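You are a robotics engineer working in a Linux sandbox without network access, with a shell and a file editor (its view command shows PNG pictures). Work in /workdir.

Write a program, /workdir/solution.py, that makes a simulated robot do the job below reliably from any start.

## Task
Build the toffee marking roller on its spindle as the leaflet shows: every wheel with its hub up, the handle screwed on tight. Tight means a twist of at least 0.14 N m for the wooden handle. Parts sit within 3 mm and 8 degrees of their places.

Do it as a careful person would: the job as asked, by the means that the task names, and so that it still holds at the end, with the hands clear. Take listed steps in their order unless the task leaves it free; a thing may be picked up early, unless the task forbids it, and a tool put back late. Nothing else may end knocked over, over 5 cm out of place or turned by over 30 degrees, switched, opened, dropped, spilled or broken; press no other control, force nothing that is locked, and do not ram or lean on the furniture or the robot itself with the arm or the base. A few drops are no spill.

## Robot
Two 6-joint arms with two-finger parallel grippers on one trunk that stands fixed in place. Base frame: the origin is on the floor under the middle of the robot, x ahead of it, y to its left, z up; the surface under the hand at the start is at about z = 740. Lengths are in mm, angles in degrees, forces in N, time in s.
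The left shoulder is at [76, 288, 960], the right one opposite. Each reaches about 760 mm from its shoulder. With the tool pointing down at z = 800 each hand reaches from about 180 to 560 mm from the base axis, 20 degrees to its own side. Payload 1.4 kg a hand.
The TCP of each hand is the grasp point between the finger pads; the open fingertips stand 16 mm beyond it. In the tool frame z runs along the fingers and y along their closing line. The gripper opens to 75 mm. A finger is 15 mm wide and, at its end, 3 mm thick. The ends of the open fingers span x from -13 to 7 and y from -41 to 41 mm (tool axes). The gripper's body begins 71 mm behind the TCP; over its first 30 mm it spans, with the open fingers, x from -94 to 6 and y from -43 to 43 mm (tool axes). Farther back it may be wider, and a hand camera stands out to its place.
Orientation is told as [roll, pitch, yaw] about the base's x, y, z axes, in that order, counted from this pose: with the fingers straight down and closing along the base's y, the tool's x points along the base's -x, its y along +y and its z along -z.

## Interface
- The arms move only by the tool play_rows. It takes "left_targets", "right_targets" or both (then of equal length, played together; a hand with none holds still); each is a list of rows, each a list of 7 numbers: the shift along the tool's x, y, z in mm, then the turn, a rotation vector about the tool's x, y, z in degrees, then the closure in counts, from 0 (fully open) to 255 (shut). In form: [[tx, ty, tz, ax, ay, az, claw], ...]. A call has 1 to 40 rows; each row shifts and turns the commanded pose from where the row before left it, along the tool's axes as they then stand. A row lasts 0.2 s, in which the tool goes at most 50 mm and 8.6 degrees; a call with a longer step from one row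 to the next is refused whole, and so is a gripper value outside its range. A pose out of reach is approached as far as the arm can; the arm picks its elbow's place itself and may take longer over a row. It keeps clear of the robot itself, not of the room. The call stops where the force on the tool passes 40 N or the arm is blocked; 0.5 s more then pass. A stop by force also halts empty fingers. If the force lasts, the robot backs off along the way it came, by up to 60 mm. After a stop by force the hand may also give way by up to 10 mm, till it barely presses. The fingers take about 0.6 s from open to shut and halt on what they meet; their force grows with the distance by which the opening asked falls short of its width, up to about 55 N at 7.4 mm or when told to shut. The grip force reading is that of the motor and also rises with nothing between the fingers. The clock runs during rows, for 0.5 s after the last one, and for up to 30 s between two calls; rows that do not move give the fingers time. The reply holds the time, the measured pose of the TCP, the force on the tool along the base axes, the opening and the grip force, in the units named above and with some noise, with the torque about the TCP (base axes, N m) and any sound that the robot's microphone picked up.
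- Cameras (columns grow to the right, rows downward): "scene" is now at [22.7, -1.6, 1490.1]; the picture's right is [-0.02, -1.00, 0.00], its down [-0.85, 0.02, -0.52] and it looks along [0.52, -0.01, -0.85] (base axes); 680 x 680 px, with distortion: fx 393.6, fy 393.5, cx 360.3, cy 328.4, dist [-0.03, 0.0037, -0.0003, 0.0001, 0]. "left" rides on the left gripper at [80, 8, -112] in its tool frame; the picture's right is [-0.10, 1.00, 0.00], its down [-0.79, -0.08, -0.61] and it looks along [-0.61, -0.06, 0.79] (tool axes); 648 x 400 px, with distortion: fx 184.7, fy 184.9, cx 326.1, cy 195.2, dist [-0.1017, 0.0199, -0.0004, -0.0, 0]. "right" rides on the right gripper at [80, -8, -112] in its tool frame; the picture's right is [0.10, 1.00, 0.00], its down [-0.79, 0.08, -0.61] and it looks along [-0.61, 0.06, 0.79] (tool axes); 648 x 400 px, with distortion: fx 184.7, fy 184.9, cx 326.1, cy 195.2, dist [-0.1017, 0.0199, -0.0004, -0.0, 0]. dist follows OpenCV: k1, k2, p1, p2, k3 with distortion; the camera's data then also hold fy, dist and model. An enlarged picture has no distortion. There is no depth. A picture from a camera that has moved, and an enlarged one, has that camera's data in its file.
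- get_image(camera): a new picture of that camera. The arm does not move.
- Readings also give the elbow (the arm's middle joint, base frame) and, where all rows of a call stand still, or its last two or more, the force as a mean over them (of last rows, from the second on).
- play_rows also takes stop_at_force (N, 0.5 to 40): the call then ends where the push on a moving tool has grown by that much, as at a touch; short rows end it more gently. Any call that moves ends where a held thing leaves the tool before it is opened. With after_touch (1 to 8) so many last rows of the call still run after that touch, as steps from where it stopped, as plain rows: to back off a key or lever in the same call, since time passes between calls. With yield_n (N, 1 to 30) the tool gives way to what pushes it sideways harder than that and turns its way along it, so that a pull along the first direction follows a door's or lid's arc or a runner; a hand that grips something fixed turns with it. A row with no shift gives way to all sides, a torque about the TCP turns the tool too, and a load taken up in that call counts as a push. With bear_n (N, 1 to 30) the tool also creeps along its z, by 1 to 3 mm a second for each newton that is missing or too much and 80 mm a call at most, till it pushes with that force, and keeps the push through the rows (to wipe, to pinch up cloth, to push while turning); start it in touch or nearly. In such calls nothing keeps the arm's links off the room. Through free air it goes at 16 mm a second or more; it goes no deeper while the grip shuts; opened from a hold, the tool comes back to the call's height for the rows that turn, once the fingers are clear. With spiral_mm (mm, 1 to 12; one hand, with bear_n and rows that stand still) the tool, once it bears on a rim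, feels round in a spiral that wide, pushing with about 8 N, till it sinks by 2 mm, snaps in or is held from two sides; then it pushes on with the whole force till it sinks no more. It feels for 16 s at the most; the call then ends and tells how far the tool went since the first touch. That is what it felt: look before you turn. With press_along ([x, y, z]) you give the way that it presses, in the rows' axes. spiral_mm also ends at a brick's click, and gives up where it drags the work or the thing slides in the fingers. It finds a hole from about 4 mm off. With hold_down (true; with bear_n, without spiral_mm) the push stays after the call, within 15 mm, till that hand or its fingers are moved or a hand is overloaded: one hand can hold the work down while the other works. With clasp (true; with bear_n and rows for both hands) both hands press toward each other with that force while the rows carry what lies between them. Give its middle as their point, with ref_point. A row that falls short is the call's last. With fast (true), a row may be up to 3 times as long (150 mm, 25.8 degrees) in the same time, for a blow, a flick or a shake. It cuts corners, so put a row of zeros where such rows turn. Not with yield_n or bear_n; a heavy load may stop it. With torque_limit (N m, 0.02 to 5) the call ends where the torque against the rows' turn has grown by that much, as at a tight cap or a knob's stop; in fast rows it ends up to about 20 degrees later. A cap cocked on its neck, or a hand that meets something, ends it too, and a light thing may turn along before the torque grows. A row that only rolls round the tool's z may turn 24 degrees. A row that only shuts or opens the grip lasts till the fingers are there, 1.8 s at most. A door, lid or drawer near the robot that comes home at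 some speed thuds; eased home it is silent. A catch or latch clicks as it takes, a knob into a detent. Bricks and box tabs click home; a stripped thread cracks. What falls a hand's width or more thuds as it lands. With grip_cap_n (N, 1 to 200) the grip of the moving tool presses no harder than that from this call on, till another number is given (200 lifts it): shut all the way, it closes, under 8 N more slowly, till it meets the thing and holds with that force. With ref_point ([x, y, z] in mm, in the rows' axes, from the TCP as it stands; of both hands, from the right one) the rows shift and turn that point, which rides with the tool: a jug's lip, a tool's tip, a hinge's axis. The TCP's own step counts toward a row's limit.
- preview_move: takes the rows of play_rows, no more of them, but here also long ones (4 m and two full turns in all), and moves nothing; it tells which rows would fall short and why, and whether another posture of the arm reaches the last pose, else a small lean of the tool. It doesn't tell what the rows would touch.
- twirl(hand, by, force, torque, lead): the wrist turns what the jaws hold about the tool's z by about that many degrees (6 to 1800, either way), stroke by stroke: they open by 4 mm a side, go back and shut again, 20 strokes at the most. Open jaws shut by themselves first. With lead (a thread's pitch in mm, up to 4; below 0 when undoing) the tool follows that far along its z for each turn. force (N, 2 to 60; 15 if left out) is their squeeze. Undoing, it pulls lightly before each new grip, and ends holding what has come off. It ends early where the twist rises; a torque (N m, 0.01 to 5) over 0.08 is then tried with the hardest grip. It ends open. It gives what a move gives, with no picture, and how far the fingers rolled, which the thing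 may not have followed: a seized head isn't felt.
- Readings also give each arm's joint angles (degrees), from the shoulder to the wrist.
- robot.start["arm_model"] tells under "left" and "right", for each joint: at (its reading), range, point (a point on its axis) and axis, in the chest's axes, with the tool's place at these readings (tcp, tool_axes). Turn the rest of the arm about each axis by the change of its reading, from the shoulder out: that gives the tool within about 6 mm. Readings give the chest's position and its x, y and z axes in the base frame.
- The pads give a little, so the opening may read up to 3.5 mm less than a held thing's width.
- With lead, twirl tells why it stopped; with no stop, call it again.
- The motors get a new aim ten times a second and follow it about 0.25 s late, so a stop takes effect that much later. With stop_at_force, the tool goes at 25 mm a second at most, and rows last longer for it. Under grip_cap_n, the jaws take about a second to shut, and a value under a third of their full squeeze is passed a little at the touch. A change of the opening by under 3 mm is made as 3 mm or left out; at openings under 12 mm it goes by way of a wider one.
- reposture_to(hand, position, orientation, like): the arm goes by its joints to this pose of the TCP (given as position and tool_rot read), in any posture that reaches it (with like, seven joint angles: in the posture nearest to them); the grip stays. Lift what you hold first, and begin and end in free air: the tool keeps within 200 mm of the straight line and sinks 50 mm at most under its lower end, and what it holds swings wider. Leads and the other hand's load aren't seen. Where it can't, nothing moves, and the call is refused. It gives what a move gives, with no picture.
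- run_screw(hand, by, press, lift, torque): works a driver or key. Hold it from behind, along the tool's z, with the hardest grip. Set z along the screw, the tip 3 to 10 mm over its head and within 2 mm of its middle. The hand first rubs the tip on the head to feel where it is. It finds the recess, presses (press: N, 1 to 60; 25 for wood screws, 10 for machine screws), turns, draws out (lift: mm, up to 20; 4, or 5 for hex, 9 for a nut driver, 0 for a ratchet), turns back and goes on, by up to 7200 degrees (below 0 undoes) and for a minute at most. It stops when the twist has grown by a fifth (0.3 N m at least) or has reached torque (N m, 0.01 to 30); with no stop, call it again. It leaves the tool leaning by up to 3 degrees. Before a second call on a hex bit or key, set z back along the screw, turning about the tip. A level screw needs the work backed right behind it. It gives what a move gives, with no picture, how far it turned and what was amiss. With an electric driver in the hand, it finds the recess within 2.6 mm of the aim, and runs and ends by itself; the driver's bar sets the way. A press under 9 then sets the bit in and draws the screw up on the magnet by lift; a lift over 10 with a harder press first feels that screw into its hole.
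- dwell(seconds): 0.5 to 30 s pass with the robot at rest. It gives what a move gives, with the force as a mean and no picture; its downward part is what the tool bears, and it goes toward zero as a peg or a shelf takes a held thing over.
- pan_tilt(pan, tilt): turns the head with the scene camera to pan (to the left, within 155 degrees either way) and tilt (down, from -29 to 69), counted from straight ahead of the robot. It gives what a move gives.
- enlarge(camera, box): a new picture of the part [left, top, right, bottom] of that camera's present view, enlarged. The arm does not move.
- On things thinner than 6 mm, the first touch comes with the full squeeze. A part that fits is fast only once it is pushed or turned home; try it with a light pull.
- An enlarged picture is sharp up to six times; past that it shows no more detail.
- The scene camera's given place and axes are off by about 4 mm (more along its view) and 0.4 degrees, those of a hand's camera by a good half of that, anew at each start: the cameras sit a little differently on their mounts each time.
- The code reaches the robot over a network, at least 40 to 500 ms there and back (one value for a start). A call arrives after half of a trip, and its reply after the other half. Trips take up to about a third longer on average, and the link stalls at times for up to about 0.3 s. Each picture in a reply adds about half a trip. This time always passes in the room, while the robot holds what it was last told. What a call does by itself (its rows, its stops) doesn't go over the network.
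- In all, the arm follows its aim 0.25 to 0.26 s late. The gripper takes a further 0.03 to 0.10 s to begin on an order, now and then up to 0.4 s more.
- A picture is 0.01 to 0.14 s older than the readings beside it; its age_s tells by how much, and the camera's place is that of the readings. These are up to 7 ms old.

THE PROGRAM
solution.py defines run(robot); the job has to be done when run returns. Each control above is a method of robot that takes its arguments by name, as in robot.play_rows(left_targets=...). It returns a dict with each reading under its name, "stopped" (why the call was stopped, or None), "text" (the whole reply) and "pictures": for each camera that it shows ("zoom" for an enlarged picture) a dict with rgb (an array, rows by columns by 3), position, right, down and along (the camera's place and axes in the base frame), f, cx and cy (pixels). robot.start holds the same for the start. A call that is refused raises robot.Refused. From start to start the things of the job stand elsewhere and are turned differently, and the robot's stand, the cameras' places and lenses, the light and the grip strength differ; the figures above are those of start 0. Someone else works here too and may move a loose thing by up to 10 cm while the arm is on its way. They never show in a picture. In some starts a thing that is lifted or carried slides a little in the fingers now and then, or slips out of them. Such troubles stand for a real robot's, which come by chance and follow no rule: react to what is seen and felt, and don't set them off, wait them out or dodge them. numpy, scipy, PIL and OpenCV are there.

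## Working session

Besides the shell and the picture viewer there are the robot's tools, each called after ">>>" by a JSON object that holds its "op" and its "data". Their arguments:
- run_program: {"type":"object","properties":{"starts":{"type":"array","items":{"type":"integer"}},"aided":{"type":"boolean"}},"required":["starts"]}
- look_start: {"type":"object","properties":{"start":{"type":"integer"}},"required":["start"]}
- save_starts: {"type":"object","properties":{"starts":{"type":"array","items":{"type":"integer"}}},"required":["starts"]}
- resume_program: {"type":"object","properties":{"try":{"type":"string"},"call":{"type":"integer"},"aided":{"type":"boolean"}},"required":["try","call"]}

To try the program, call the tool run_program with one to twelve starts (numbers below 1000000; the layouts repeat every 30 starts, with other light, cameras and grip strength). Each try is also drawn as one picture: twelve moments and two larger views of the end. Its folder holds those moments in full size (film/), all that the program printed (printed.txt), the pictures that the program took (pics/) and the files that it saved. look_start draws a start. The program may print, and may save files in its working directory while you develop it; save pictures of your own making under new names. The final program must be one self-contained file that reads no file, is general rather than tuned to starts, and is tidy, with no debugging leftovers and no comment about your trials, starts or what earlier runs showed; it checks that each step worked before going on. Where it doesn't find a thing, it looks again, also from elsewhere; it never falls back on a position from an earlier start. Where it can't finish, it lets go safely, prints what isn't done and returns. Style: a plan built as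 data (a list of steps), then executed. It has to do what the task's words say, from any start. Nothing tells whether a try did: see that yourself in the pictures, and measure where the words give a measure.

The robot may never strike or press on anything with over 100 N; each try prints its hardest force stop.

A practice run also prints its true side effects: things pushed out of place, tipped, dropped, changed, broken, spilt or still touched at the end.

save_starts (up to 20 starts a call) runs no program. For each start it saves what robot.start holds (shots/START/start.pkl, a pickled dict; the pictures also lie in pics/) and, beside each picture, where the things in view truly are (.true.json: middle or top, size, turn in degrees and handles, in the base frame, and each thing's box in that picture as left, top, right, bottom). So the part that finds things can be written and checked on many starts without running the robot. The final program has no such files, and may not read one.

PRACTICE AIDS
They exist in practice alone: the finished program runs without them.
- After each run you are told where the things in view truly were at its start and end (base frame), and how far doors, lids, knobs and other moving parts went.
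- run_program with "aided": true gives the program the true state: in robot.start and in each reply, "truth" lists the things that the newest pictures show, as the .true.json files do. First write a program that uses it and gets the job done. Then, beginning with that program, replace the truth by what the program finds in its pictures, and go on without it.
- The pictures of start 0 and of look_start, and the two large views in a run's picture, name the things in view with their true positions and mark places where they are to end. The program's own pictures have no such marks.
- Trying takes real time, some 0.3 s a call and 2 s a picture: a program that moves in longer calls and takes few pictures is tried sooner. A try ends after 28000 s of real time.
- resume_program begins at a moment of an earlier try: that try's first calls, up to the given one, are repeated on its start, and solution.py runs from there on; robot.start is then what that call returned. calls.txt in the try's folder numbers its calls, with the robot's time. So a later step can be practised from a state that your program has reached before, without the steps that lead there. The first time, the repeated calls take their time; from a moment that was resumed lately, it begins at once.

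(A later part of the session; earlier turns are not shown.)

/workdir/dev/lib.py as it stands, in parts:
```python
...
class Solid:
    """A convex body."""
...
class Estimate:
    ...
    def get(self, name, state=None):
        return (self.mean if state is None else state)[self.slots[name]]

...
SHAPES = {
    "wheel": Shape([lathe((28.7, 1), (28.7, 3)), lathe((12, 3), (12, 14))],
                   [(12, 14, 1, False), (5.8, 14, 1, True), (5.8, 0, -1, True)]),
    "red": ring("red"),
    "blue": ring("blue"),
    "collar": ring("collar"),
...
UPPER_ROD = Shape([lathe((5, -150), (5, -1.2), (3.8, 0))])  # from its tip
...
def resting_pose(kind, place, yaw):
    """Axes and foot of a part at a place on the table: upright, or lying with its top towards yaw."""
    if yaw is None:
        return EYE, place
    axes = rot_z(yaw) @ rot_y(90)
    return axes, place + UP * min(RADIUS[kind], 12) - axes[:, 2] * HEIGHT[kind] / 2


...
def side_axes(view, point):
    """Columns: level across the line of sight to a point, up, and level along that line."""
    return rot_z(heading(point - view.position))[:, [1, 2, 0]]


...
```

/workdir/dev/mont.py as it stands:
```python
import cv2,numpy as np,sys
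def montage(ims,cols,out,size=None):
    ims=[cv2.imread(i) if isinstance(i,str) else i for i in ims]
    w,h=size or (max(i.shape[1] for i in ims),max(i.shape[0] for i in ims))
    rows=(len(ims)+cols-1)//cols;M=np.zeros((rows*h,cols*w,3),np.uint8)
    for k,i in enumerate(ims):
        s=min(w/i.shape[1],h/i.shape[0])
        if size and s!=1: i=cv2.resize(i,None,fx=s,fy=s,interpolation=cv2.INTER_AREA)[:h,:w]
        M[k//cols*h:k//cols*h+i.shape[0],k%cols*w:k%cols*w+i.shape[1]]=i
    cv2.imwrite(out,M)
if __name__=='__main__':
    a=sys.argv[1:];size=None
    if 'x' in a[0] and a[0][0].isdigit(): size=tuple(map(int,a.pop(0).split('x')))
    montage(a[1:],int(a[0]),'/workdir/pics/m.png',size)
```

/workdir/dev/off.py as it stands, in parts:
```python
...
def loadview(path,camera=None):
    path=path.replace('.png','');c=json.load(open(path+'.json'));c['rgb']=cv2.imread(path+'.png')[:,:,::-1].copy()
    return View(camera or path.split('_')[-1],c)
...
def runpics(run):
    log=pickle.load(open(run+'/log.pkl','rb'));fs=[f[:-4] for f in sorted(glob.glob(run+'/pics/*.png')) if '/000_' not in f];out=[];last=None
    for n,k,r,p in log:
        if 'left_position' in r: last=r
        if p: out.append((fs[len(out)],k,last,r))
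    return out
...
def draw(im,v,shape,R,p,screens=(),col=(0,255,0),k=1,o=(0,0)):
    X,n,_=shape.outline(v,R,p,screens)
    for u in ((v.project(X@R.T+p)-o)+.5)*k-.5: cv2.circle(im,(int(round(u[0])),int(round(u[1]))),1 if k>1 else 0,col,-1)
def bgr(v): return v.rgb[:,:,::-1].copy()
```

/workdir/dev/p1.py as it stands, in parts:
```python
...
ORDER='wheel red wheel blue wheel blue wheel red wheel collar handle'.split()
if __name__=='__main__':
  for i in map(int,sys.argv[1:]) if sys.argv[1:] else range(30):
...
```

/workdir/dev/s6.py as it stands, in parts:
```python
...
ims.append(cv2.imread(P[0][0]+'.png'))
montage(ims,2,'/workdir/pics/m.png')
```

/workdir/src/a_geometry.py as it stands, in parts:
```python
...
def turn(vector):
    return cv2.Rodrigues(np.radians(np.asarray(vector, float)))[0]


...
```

```bash
cd /workdir; wc -l runs/019_start0/trace.txt; head -130 runs/019_start0/trace.txt | cut -c1-170; echo ...; tail -50 runs/019_start0/trace.txt | cut -c1-170
```

```text
306 runs/019_start0/trace.txt
[7]   stand scene 0.85 [532.7 -52.6 734.6] [ 0.2  0.1 -0.5]
[10]   scan scene ['wheel 0', 'wheel 1', 'wheel 2', 'wheel 3', 'blue 4'] missing ['wheel', 'red', 'blue', 'collar', 'handle']
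[11]   scan scene ['handle 5', 'wheel 6', 'red 7', 'red 8', 'blue 9', 'collar 10'] missing []
[14]   fingers left True [ 0.1  0.1  0.1  2.3 -1.9 -6. ]
[15]   bearings 3
[17]   bearings 3
[19]   bearings 2
[21]   bearings 3
[23]   bearings 5
[25]   stand left 0.78 [524.9 -48.3 737. ] [ 0.1  0.2 -0. ]
[29]   fingers right True [-0.   0.   0.   1.3  0.3  3.5]
[30]   bearings 6
[32]   bearings 4
[34]   bearings 4
[36]   bearings 4
[38]   bearings 5
[40]   stand right 0.84 [527.4 -45.3 737.9] [0.2 0.3 0.6]
[41] MOUNT wheel
[41]   pick wheel 0 [338.  191.2 740. ] right az 60 tilt 45 lean 0 along 0 merit 38
[44]     look wheel 0 0.41 fit-pred [2.  3.9 0. ] corner-place [-2.5 -3.3 44.2] 
[46]     look wheel 0 0.38 fit-pred [2.  4.2 0. ] corner-place [-0.6 -0.3 20.7] 
[50]       settle True 4 [0.5 0.6 2.6] [-0.6, -0.1, 0.4]
[54]       settle True 4 [1.5 1.6 1.9] [-0.5, -0.6, -0.6]
[55]     look wheel 0 0.39 fit-pred [2.2 2.  0. ] corner-place [1.2 1.8 7.1] 
[57]     picked 21.9 [12.7  0.  19.1] 45.5
[60]     watcher ['right', 'left'] 28 -67 [-44.3  82.2  62.2]
[61]       side right wheel [1.7 0.9 0. ] score 0.43 seen 0.91
[61]       side right rod [-1.6 -0.  -0.4] score 0.90 seen 0.21
[62]       side left wheel [-5.5  2.7  0.8] score 0.53 seen 0.78
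[62]       side left rod [-0.8 -0.2  0.1] score 0.69 seen 0.34
[62]     aim [ 5.3 -0.7  0. ] foot-aim [-11.8  -4.9   7.8] tilt 46.0 TRUE [-11.  -5.   9.] 3
[70]       settle True 7 [ 0.3 -0.2 -0.5] [1.9, 1.6, 0.2]
[71]       side right wheel [ 1.2  0.3 -1. ] score 0.49 seen 0.87
[71]       side right rod [-2.4 -0.  -0.3] score 0.80 seen 0.23
[72]       side left wheel [-5.1  1.3  0.3] score 0.44 seen 0.78
[72]       side left rod [-0.8 -0.1  0.1] score 0.71 seen 0.35
[72]     aim [ 5.  -1.1  0. ] foot-aim [0.6 0.2 5.8] tilt 46.1 TRUE [1. 0. 6.] 1
[77]       settle True 5 [-0.4 -1.   1.3] [-2.6, -1.0, -1.1]
[83]       side right wheel [-1.   2.8 -0. ] score 0.47 seen 0.93
[83]   DONE wheel 132.4
[83] MOUNT red
[83]   pick red 8 [ 437.6 -136.9  740. ] right az 31 tilt 45 lean 0 along 0 merit 43
[86]     look red 8 0.37 fit-pred [2.3 1.7 0. ] corner-place [-2.2 -2.  41.8] 
[88]     look red 8 0.36 fit-pred [0.1 1.3 0. ] corner-place [ 1.2  0.8 20.1] 
[91]       settle True 3 [ 0.9 -0.   2. ] [0.4, 0.2, 1.2]
[94]       settle True 3 [1.5 0.4 1.5] [-0.4, -0.4, 1.0]
[95]     look red 8 0.41 fit-pred [11.1  6.8  0. ] corner-place [1.1 0.3 2.5] 
[97]     picked 22.1 [ 8.5  0.  16.7] 45.0
[99]     watcher ['right', 'left'] 28 -67 [-40.8  83.5  65.5]
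[100]       side right red [ 0.9  0.6 -0.2] score 0.69 seen 0.64
[100]       side right rod [-0.3  0.3 -0.3] score 0.86 seen 0.29
[101]       side left red [-4.9  2.8 -0.1] score 0.96 seen 0.27
[101]       side left rod [-0.8 -0.1  0.2] score 0.76 seen 0.31
[101]     aim [4.  0.9 0. ] foot-aim [-5.4 -1.2 21.6] tilt 44.8 TRUE [-5. -1. 22.] 1
[107]       settle True 5 [ 0.1 -0.7  1.2] [-0.5, -0.3, 0.3]
[108]       side right red [ 1.2  0.8 -0.2] score 0.62 seen 0.63
[108]       side right rod [-2.3  0.1 -0.3] score 0.81 seen 0.30
[109]       side left red [-5.3  1.3  0.4] score 0.90 seen 0.28
[109]       side left rod [-0.9 -0.1  0.1] score 0.73 seen 0.31
[109]     aim [ 5.1 -1.   0. ] foot-aim [-1.   1.3  8. ] tilt 45.0 TRUE [0. 1. 8.] 1
[111]       settle True 2 [-0.5 -0.3  1.9] [-1.0, -0.5, -0.3]
[112]       side right red [ 1.2 -0.4 -0.1] score 0.77 seen 0.49
[112]       side right rod [-2.2  0.2 -0.3] score 0.77 seen 0.30
[113]       side left red [-5.   0.5  0.3] score 0.91 seen 0.28
[113]       side left rod [-0.9 -0.2  0.1] score 0.75 seen 0.31
[113]     aim [ 4.8 -1.1  0. ] foot-aim [-0.2 -0.2  7.5] tilt 45.2 TRUE [0. 0. 7.] 1
[115]       settle True 2 [ 0.2  0.1 -3.4] [3.0, 1.1, 1.5]
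[121]       side right red [-2.   2.2  0.3] score 0.78 seen 1.00
[121]   DONE red 175.8
[121] MOUNT wheel
[121]   pick wheel 1 [401.4  77.6 740. ] right az 48 tilt 45 lean 0 along 0 merit 44
[124]     look wheel 1 0.42 fit-pred [-1.6 -1.1  0. ] corner-place [-0.7 -1.3 44.4] 
[126]     look wheel 1 0.45 fit-pred [-0.7  0.3  0. ] corner-place [ 0.2  0.3 21.5] 
[129]       settle True 3 [1.4 0.1 2.6] [-0.1, -0.6, -0.3]
[133]       settle True 4 [1.6 0.4 1.6] [0.6, 0.5, 1.0]
[134]     look wheel 1 0.48 fit-pred [3.7 2.2 0. ] corner-place [1.5 0.6 6.9] 
[136]     picked 23.0 [12.   0.  19.6] 45.2
[138]     watcher ['right', 'left'] 28 -67 [-40.1  83.4  65. ]
[139]       side right wheel [ 0.9  0.8 -0.5] score 0.55 seen 0.87
[139]       side right rod [ 1.  -0.1 -0.3] score 0.83 seen 0.26
[140]       side left wheel [-4.3  2.3  0.1] score 0.58 seen 0.79
[140]       side left rod [-1.6 -0.1  0.1] score 0.76 seen 0.31
[140]     aim [2.2 1.5 0. ] foot-aim [-6.6 -4.1 16.2] tilt 45.2 TRUE [-6. -4. 16.] 1
[146]       settle True 5 [ 0.6 -0.1  0.6] [0.5, 0.0, -0.7]
[147]       side right wheel [ 1.1  0.4 -0.4] score 0.55 seen 0.86
[147]       side right rod [-0.2 -0.  -0.2] score 0.90 seen 0.23
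[148]       side left wheel [-4.2  1.1  0.2] score 0.55 seen 0.79
[148]       side left rod [-1.7 -0.   0.1] score 0.76 seen 0.35
[148]     aim [2.7 0.  0. ] foot-aim [0.2 1.3 7. ] tilt 45.2 TRUE [0. 1. 6.] 1
[150]       settle True 2 [0.4 0.2 0.7] [1.6, 0.7, 0.5]
[151]       side right wheel [ 1.1 -0.6 -0.2] score 0.54 seen 0.87
[151]       side right rod [-0.5 -0.  -0.3] score 0.82 seen 0.22
[152]       side left wheel [-4.2  0.4  0.1] score 0.56 seen 0.63
[152]       side left rod [-1.7  0.   0.1] score 0.75 seen 0.33
[152]     aim [ 2.8 -0.1  0. ] foot-aim [0.3 0.4 6.1] tilt 45.2 TRUE [0. 1. 6.] 1
[157]       settle False 5 [-0.5 -1.  -0.8] [-1.0, -0.3, -2.2]
[163]       side right wheel [-1.5  0.7 -0.1] score 0.56 seen 0.93
[163]   DONE wheel 227.1
[163] MOUNT blue
[163]   pick blue 9 [ 624.2 -230.6  740. ] right az 31 tilt 45 lean 0 along 0 merit 43
[166]     look blue 9 0.56 fit-pred [-1.4 -1.9  0. ] corner-place [-2.  -0.9 42.9] 
[168]     look blue 9 0.51 fit-pred [ 0.3 -1.   0. ] corner-place [ 0.4  0.  20.1] 
[175]       settle True 7 [1.3 0.2 2.9] [0.3, 0.1, -0.2]
[180]       settle True 5 [0.7 0.3 1.7] [0.7, 0.4, -0.1]
[181]     look blue 9 0.61 fit-pred [2.2 3.7 0. ] corner-place [ 0.8 -0.1  3.5] 
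[183]     picked 22.7 [ 8.8  0.  17.6] 45.3
[185]     watcher ['right', 'left'] 28 -67 [-39.8  83.4  64. ]
[186]       side right blue [ 0.8  0.7 -0.6] score 0.81 seen 0.78
[186]       side right rod [-0.7 -0.  -0.2] score 0.77 seen 0.30
[187]       side left blue [-4.   0.7 -0.1] score 0.95 seen 0.53
[187]       side left rod [-1.8  0.1  0.2] score 0.76 seen 0.31
[187]     aim [ 2.5 -0.4  0. ] foot-aim [-4.4  1.9 23.9] tilt 45.0 TRUE [-4.  2. 22.] 0
[193]       settle True 5 [ 0.2 -0.5  0.2] [0.4, 0.7, -0.6]
[194]       side right blue [ 1.1 -0.  -0.8] score 0.69 seen 0.77
[194]       side right rod [-1.1  0.  -0.2] score 0.79 seen 0.27
[195]       side left blue [-3.9  0.9  0.2] score 0.90 seen 0.41
[195]       side left rod [-1.8  0.1  0.2] score 0.77 seen 0.35
[195]     aim [ 2.6 -1.   0. ] foot-aim [0.1 0.1 6.1] tilt 45.0 TRUE [0. 0. 6.] 1
[198]       settle True 3 [-0.   0.4 -2.4] [3.4, 1.3, 1.5]
[204]       side right blue [-1.   1.  -0.2] score 0.84 seen 0.85
[204]   DONE blue 276.6
[204] MOUNT wheel
[204]   pick wheel 6 [ 514.1 -237.8  740. ] right az 32 tilt 45 lean 0 along 0 merit 43
[207]     look wheel 6 0.44 fit-pred [-1.4 -0.8  0. ] corner-place [-2.1 -2.9 45.4] 
[209]     look wheel 6 0.51 fit-pred [-0.6  2.9  0. ] corner-place [ 2.  -0.1 23.1] 
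[213]       settle True 4 [ 1.3 -0.7  1.4] [-1.1, 0.2, 0.3]
[217]       settle True 4 [ 0.9 -1.3  1.8] [0.2, -0.1, 0.3]
[218]     look wheel 6 0.45 fit-pred [-0.8  0.7  0. ] corner-place [ 1.  -1.4  7.3] 
[220]     picked 22.1 [11.3  0.  20.7] 44.7
[222]     watcher ['right', 'left'] 28 -67 [-39.9  83.5  63.1]
...
[405]     look collar 10 0.46 fit-pred [-1.1 -4.6  0. ] corner-place [-2.3 -1.  43.8] 
[407]     look collar 10 0.56 fit-pred [ 0.5 -2.1  0. ] corner-place [ 1.3  0.3 21. ] 
[411]       settle True 4 [-0.1  0.6 -1.1] [0.9, 1.0, -0.1]
[413]       settle True 2 [-1.1 -0.1 -0.6] [2.8, 0.9, 0.0]
[414]     look collar 10 0.65 fit-pred [ 4.1 -0.   0. ] corner-place [-1.2  0.1  1.2] 
[416]     picked 30.7 [ 6.2 -0.  17.3] 45.2
[420]     watcher ['right', 'left'] 28 -67 [-44.4  82.5  61.8]
[421]       side right collar [-0.1  0.8  0.6] score 0.60 seen 0.80
[421]       side right rod [ 0.8  0.  -0.7] score 0.63 seen 0.18
[422]       side left collar [-0.7 -0.5  0.1] score 0.74 seen 0.63
[422]       side left rod [-0.7  0.1  0.4] score 0.60 seen 0.17
[422]     aim [-0.3  0.9  0. ] foot-aim [-3.  -1.8 21.3] tilt 45.0 TRUE [-3.  -1.  19.5] 1
[427]       settle True 4 [ 0.  -0.1  2.2] [-1.4, -1.3, -1.9]
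[428]       side right collar [ 0.6  0.2 -0.5] score 0.52 seen 0.81
[428]       side right rod [-1.4 -0.   0.2] score 0.65 seen 0.16
[429]       side left collar [-1.3 -0.1  2.4] score 0.57 seen 0.57
[429]       side left rod [-0.7 -0.1  0.4] score 0.61 seen 0.17
[429]     aim [ 1.3 -1.5  0. ] foot-aim [-1.6  2.3  8.5] tilt 46.5 TRUE [-1.   2.   7.5] 1
[435]       settle True 6 [0.2 0.6 0.2] [1.2, 0.1, -0.6]
[436]       side right collar [ 0.1 -0.2  0.1] score 0.57 seen 0.80
[436]       side right rod [-1.9 -0.  -0.3] score 0.65 seen 0.14
[437]       side left collar [-1.5 -0.9  0.8] score 0.60 seen 0.39
[437]       side left rod [-0.8 -0.   0.2] score 0.65 seen 0.16
[437]     aim [ 1.3 -1.5  0. ] foot-aim [0.2 0.6 6. ] tilt 46.9 TRUE [0.  1.  5.5] 1
[442]       settle False 5 [-1.2 -0.8  0.6] [3.4, 1.8, 1.5]
[446]       side right collar [-1.5  0.8 -0.4] score 0.61 seen 0.81
[446]   DONE collar 570.5
[446] MOUNT handle
[446]   pick handle 5 [ 348.4 -157.5  740. ] right az 0 tilt 0 lean 0 along 7 merit 44
[449]     look handle 5 0.54 fit-pred [ 0.1 -2.5  0. ] corner-place [ 2.   1.6 43.1] 313.46333548846127
[451]     look handle 5 0.56 fit-pred [-0.1 -2.3  0. ] corner-place [ 1.9  1.2 18.7] 312.4336184962798
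[455]       settle True 4 [-0.6  1.1  0.6] [1.1, -0.8, -0.6]
[459]       settle True 4 [-0.1  0.7 -0.1] [0.7, -0.2, 1.1]
[460]     look handle 5 0.57 fit-pred [-0.5 -0.4  0. ] corner-place [0.5 0.2 1.9] 312.8693143272108
[462]     picked 23.4 [48.2 -0.   5.7] 90.0
[465]     watcher ['right', 'left'] 73 -27 [-88.1  37.1  21.6]
[466]       side right handle [ 1.6  2.7 -0.5] score 0.64 seen 0.88
[466]       side right rod [-2.3  0.   0. ] score 0.44 seen 0.06
[467]       side left handle [-0.1  4.  -0.5] score 0.53 seen 0.85
[467]       side left rod [-1.2 -0.   0.3] score 0.51 seen 0.11
[467]     aim [ 3.1 -2.8  0. ] foot-aim [-9.2  0.4 14.5] tilt 89.3 TRUE [-8. -1. 15.] 1
[473]       settle True 5 [-0.2  0.2  1.5] [0.3, 0.7, -0.2]
[474]       side right handle [ 1.6  0.1 -0. ] score 0.60 seen 0.87
[474]       side right rod [-1.9  0.   0. ] score 0.55 seen 0.06
[475]       side left handle [-0.1  0.9  0.2] score 0.58 seen 0.84
[475]       side left rod [-1.1 -0.   0.2] score 0.58 seen 0.11
[475]     aim [ 3.  -2.6  0. ] foot-aim [-0.  -0.1  7.6] tilt 89.3 TRUE [ 0. -1.  8.] 1
[478]       settle True 3 [ 0.1 -0.1  3.4] [2.5, 0.4, 0.6]
[581]       side right handle [-0.9  0.9  0.9] score 0.41 seen 1.00
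[581]   DONE handle 982.4
```

View /workdir/runs/019_start0/film.png

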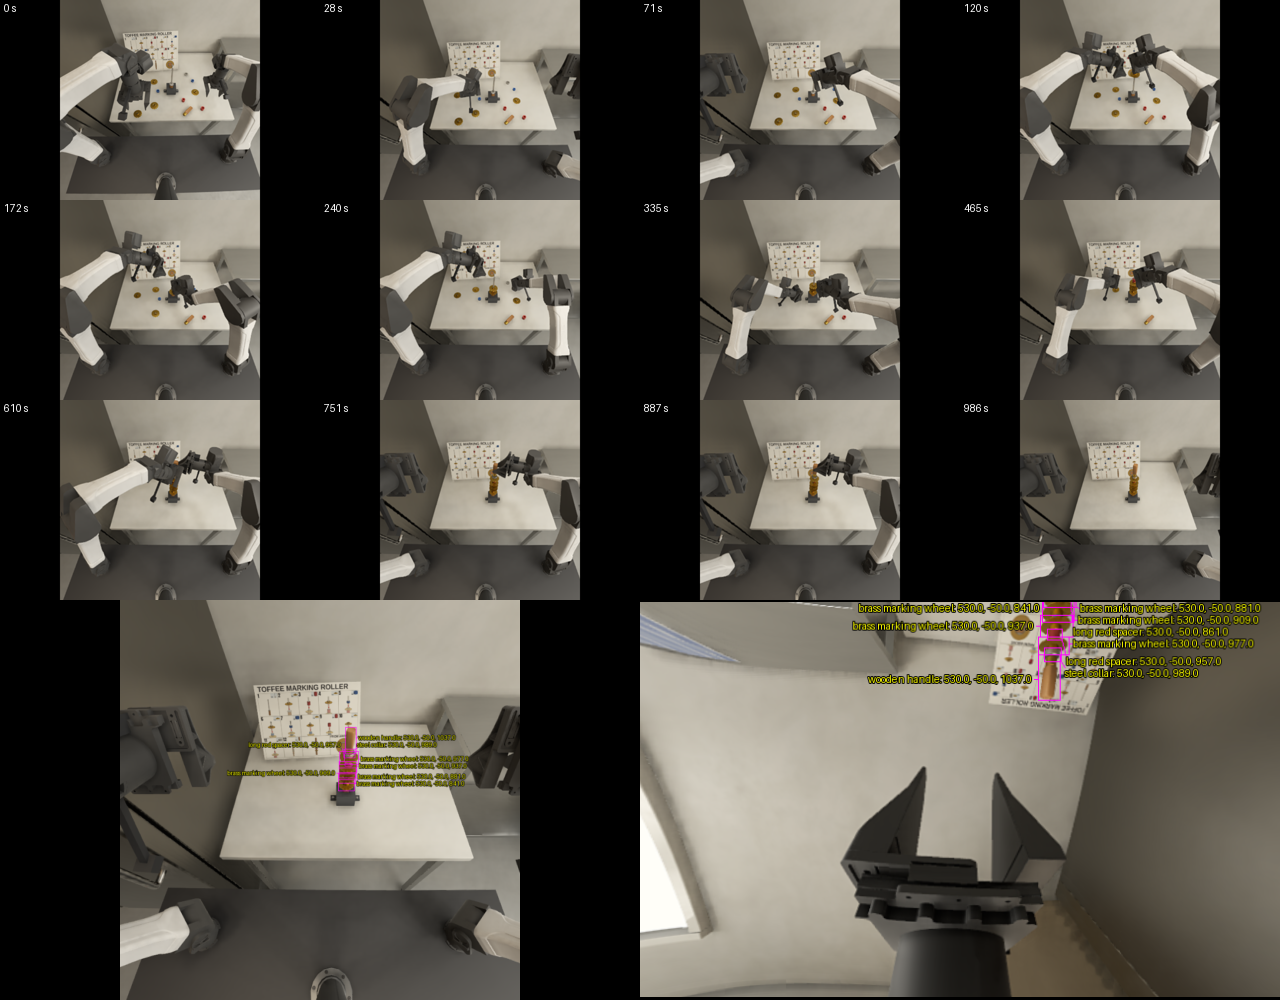

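```bash
cd /workdir/dev; cat > ev.py <<'E'
from off import *
_S={}
def scr(L):
    out=[]
    for p,a,o,g in L:
        k=p.tobytes()
        if k not in _S: _S[k]=Solid(p)
        out.append((_S[k],a,o,g))
    return out
def view_of(run,vs):
    v=loadview(glob.glob(f"/workdir/runs/{run}/pics/{vs['n']:03d}_*.png")[0],vs['camera']);v.position,v.axes=vs['position'],vs['axes'];return v
def events(run,kind=None): return [e for e in pickle.load(open(f'/workdir/runs/{run}/ev.pkl','rb')) if kind in(None,e[0])]
def side_image(run,e,im=None):
    _,vs,nm,axes,origin,ra,ru,S,val,score=e;v=view_of(run,vs);im=bgr(v) if im is None else im;fr=side_axes(v,origin)
    draw(im,v,SHAPES.get(nm,UPPER_ROD),turn(-val[2]*fr[:,2])@axes,origin+fr[:,:2]@val[:2],scr(S),(0,255,0) if nm!='rod' else(0,0,255),k=1.0001);return im
def look_image(run,e):
    _,vs,kind,place,yaw,S,score=e;v=view_of(run,vs);im=bgr(v);draw(im,v,SHAPES[kind],*resting_pose(kind,place,yaw),scr(S),k=1.0001);return im
def label(im,t):
    im=np.ascontiguousarray(im[::-1,::-1]) if im.shape[0]==400 else im;cv2.putText(im,t,(5,22),0,.7,(0,255,255),2);return im
def show(run,ns,cols=3,size=(540,333)):
    ims={}
    for e in events(run):
        n=e[1]['n']
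        if n in ns: ims[n]=side_image(run,e,ims.get(n)) if e[0]=='side' else look_image(run,e)
    for n in ns:
        if n not in ims: ims[n]=cv2.imread(glob.glob(f"/workdir/runs/{run}/pics/{n:03d}_*.png")[0])
    montage([label(ims[n],str(n)) for n in ns],cols,'/workdir/pics/m.png',size)
if __name__=='__main__':
    import sys;show(sys.argv[1],list(map(int,sys.argv[2:])))
E
python3 ev.py 019_start0 44 55 86 95 71 72 108 109 437 474 475 581
```

```text
Traceback (most recent call last):
  File "/workdir/dev/ev.py", line 29, in <module>
    import sys;show(sys.argv[1],list(map(int,sys.argv[2:])))
               ~~~~^^^^^^^^^^^^^^^^^^^^^^^^^^^^^^^^^^^^^^^^^
  File "/workdir/dev/ev.py", line 24, in show
    if n in ns: ims[n]=side_image(run,e,ims.get(n)) if e[0]=='side' else look_image(run,e)
                                                                         ~~~~~~~~~~^^^^^^^
  File "/workdir/dev/ev.py", line 17, in look_image
    _,vs,kind,place,yaw,S,score=e;v=view_of(run,vs);im=bgr(v);draw(im,v,SHAPES[kind],*resting_pose(kind,place,yaw),scr(S),k=1.0001);return im
                                    ~~~~~~~^^^^^^^^
  File "/workdir/dev/ev.py", line 11, in view_of
    v=loadview(glob.glob(f"/workdir/runs/{run}/pics/{vs['n']:03d}_*.png")[0],vs['camera']);v.position,v.axes=vs['position'],vs['axes'];return v
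               ~~~~~~~~~~~~~~~~~~~~~~~~~~~~~~~~~~~~~~~~~~~~~~~~~~~~~~~~~~^^^
IndexError: list index out of range
```

View /workdir/pics/m.png

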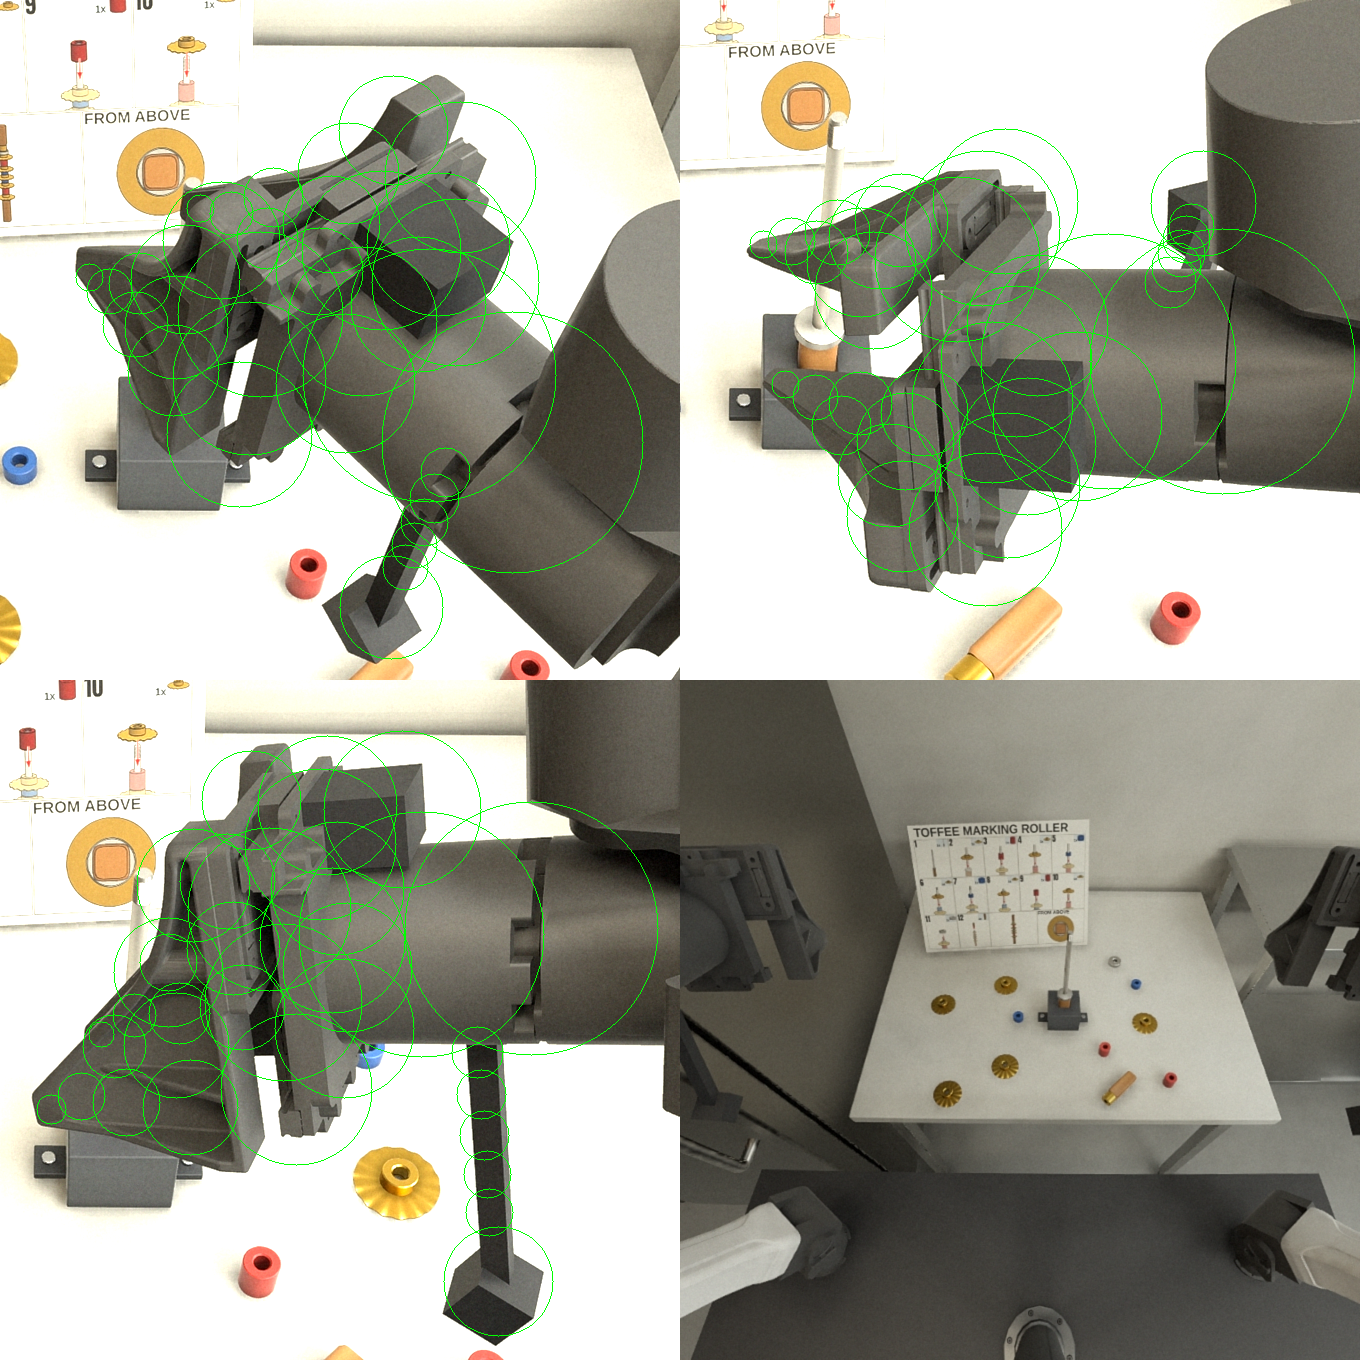

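```bash
cd /workdir; ls; ls src dev; wc -l src/*; ls runs/019_start0/pics | head -20; cat dev/mk.py
```

```text
__pycache__
dev
pics
runs
shots
solution.py
src
start0
dev:
build.sh
cam.py
e1.py
e2.py
e3.py
e4.py
e5.py
e6.py
ev.py
fit.py
kin.py
kin0.py
lg.py
lib.py
mk.py
mont.py
mv.py
off.py
p1.py
p2.py
plan.py
s1.py
s2.py
s3.py
s4.py
s5.py
s6.py
t1.py
t2.py
t3.py
t4.py
vis.py
x0.py
x1.py
x2.py
x3.py
x4.py
x5.py
y1.py
y2.py

src:
a_geometry.py
b_camera.py
c_estimate.py
d_things.py
e_finding.py
f_motion.py
g_bench.py
h_choosing.py
i_builder.py
  131 src/a_geometry.py
  243 src/b_camera.py
  159 src/c_estimate.py
   87 src/d_things.py
  175 src/e_finding.py
  270 src/f_motion.py
  176 src/g_bench.py
  226 src/h_choosing.py
  370 src/i_builder.py
 1837 total
000_left.json
000_left.png
000_right.json
000_right.png
000_scene.json
000_scene.png
008_scene.json
008_scene.png
009_zoom.json
009_zoom.png
010_scene.json
010_scene.png
011_zoom.json
011_zoom.png
012_zoom.json
012_zoom.png
013_zoom.json
013_zoom.png
017_zoom.json
017_zoom.png
"""usage: mk.py [extra files] -> dev/lib.py (library) and solution.py (library + extras)"""
import sys,glob
src=[open(f).read().rstrip('\n')+'\n' for f in sorted(glob.glob('/workdir/src/[a-z]_*.py'))]
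lib='\n\n'.join(src)
open('/workdir/dev/lib.py','w').write(lib)
open('/workdir/solution.py','w').write(lib+''.join('\n\n'+open('/workdir/dev/'+f).read() for f in sys.argv[1:]))
```

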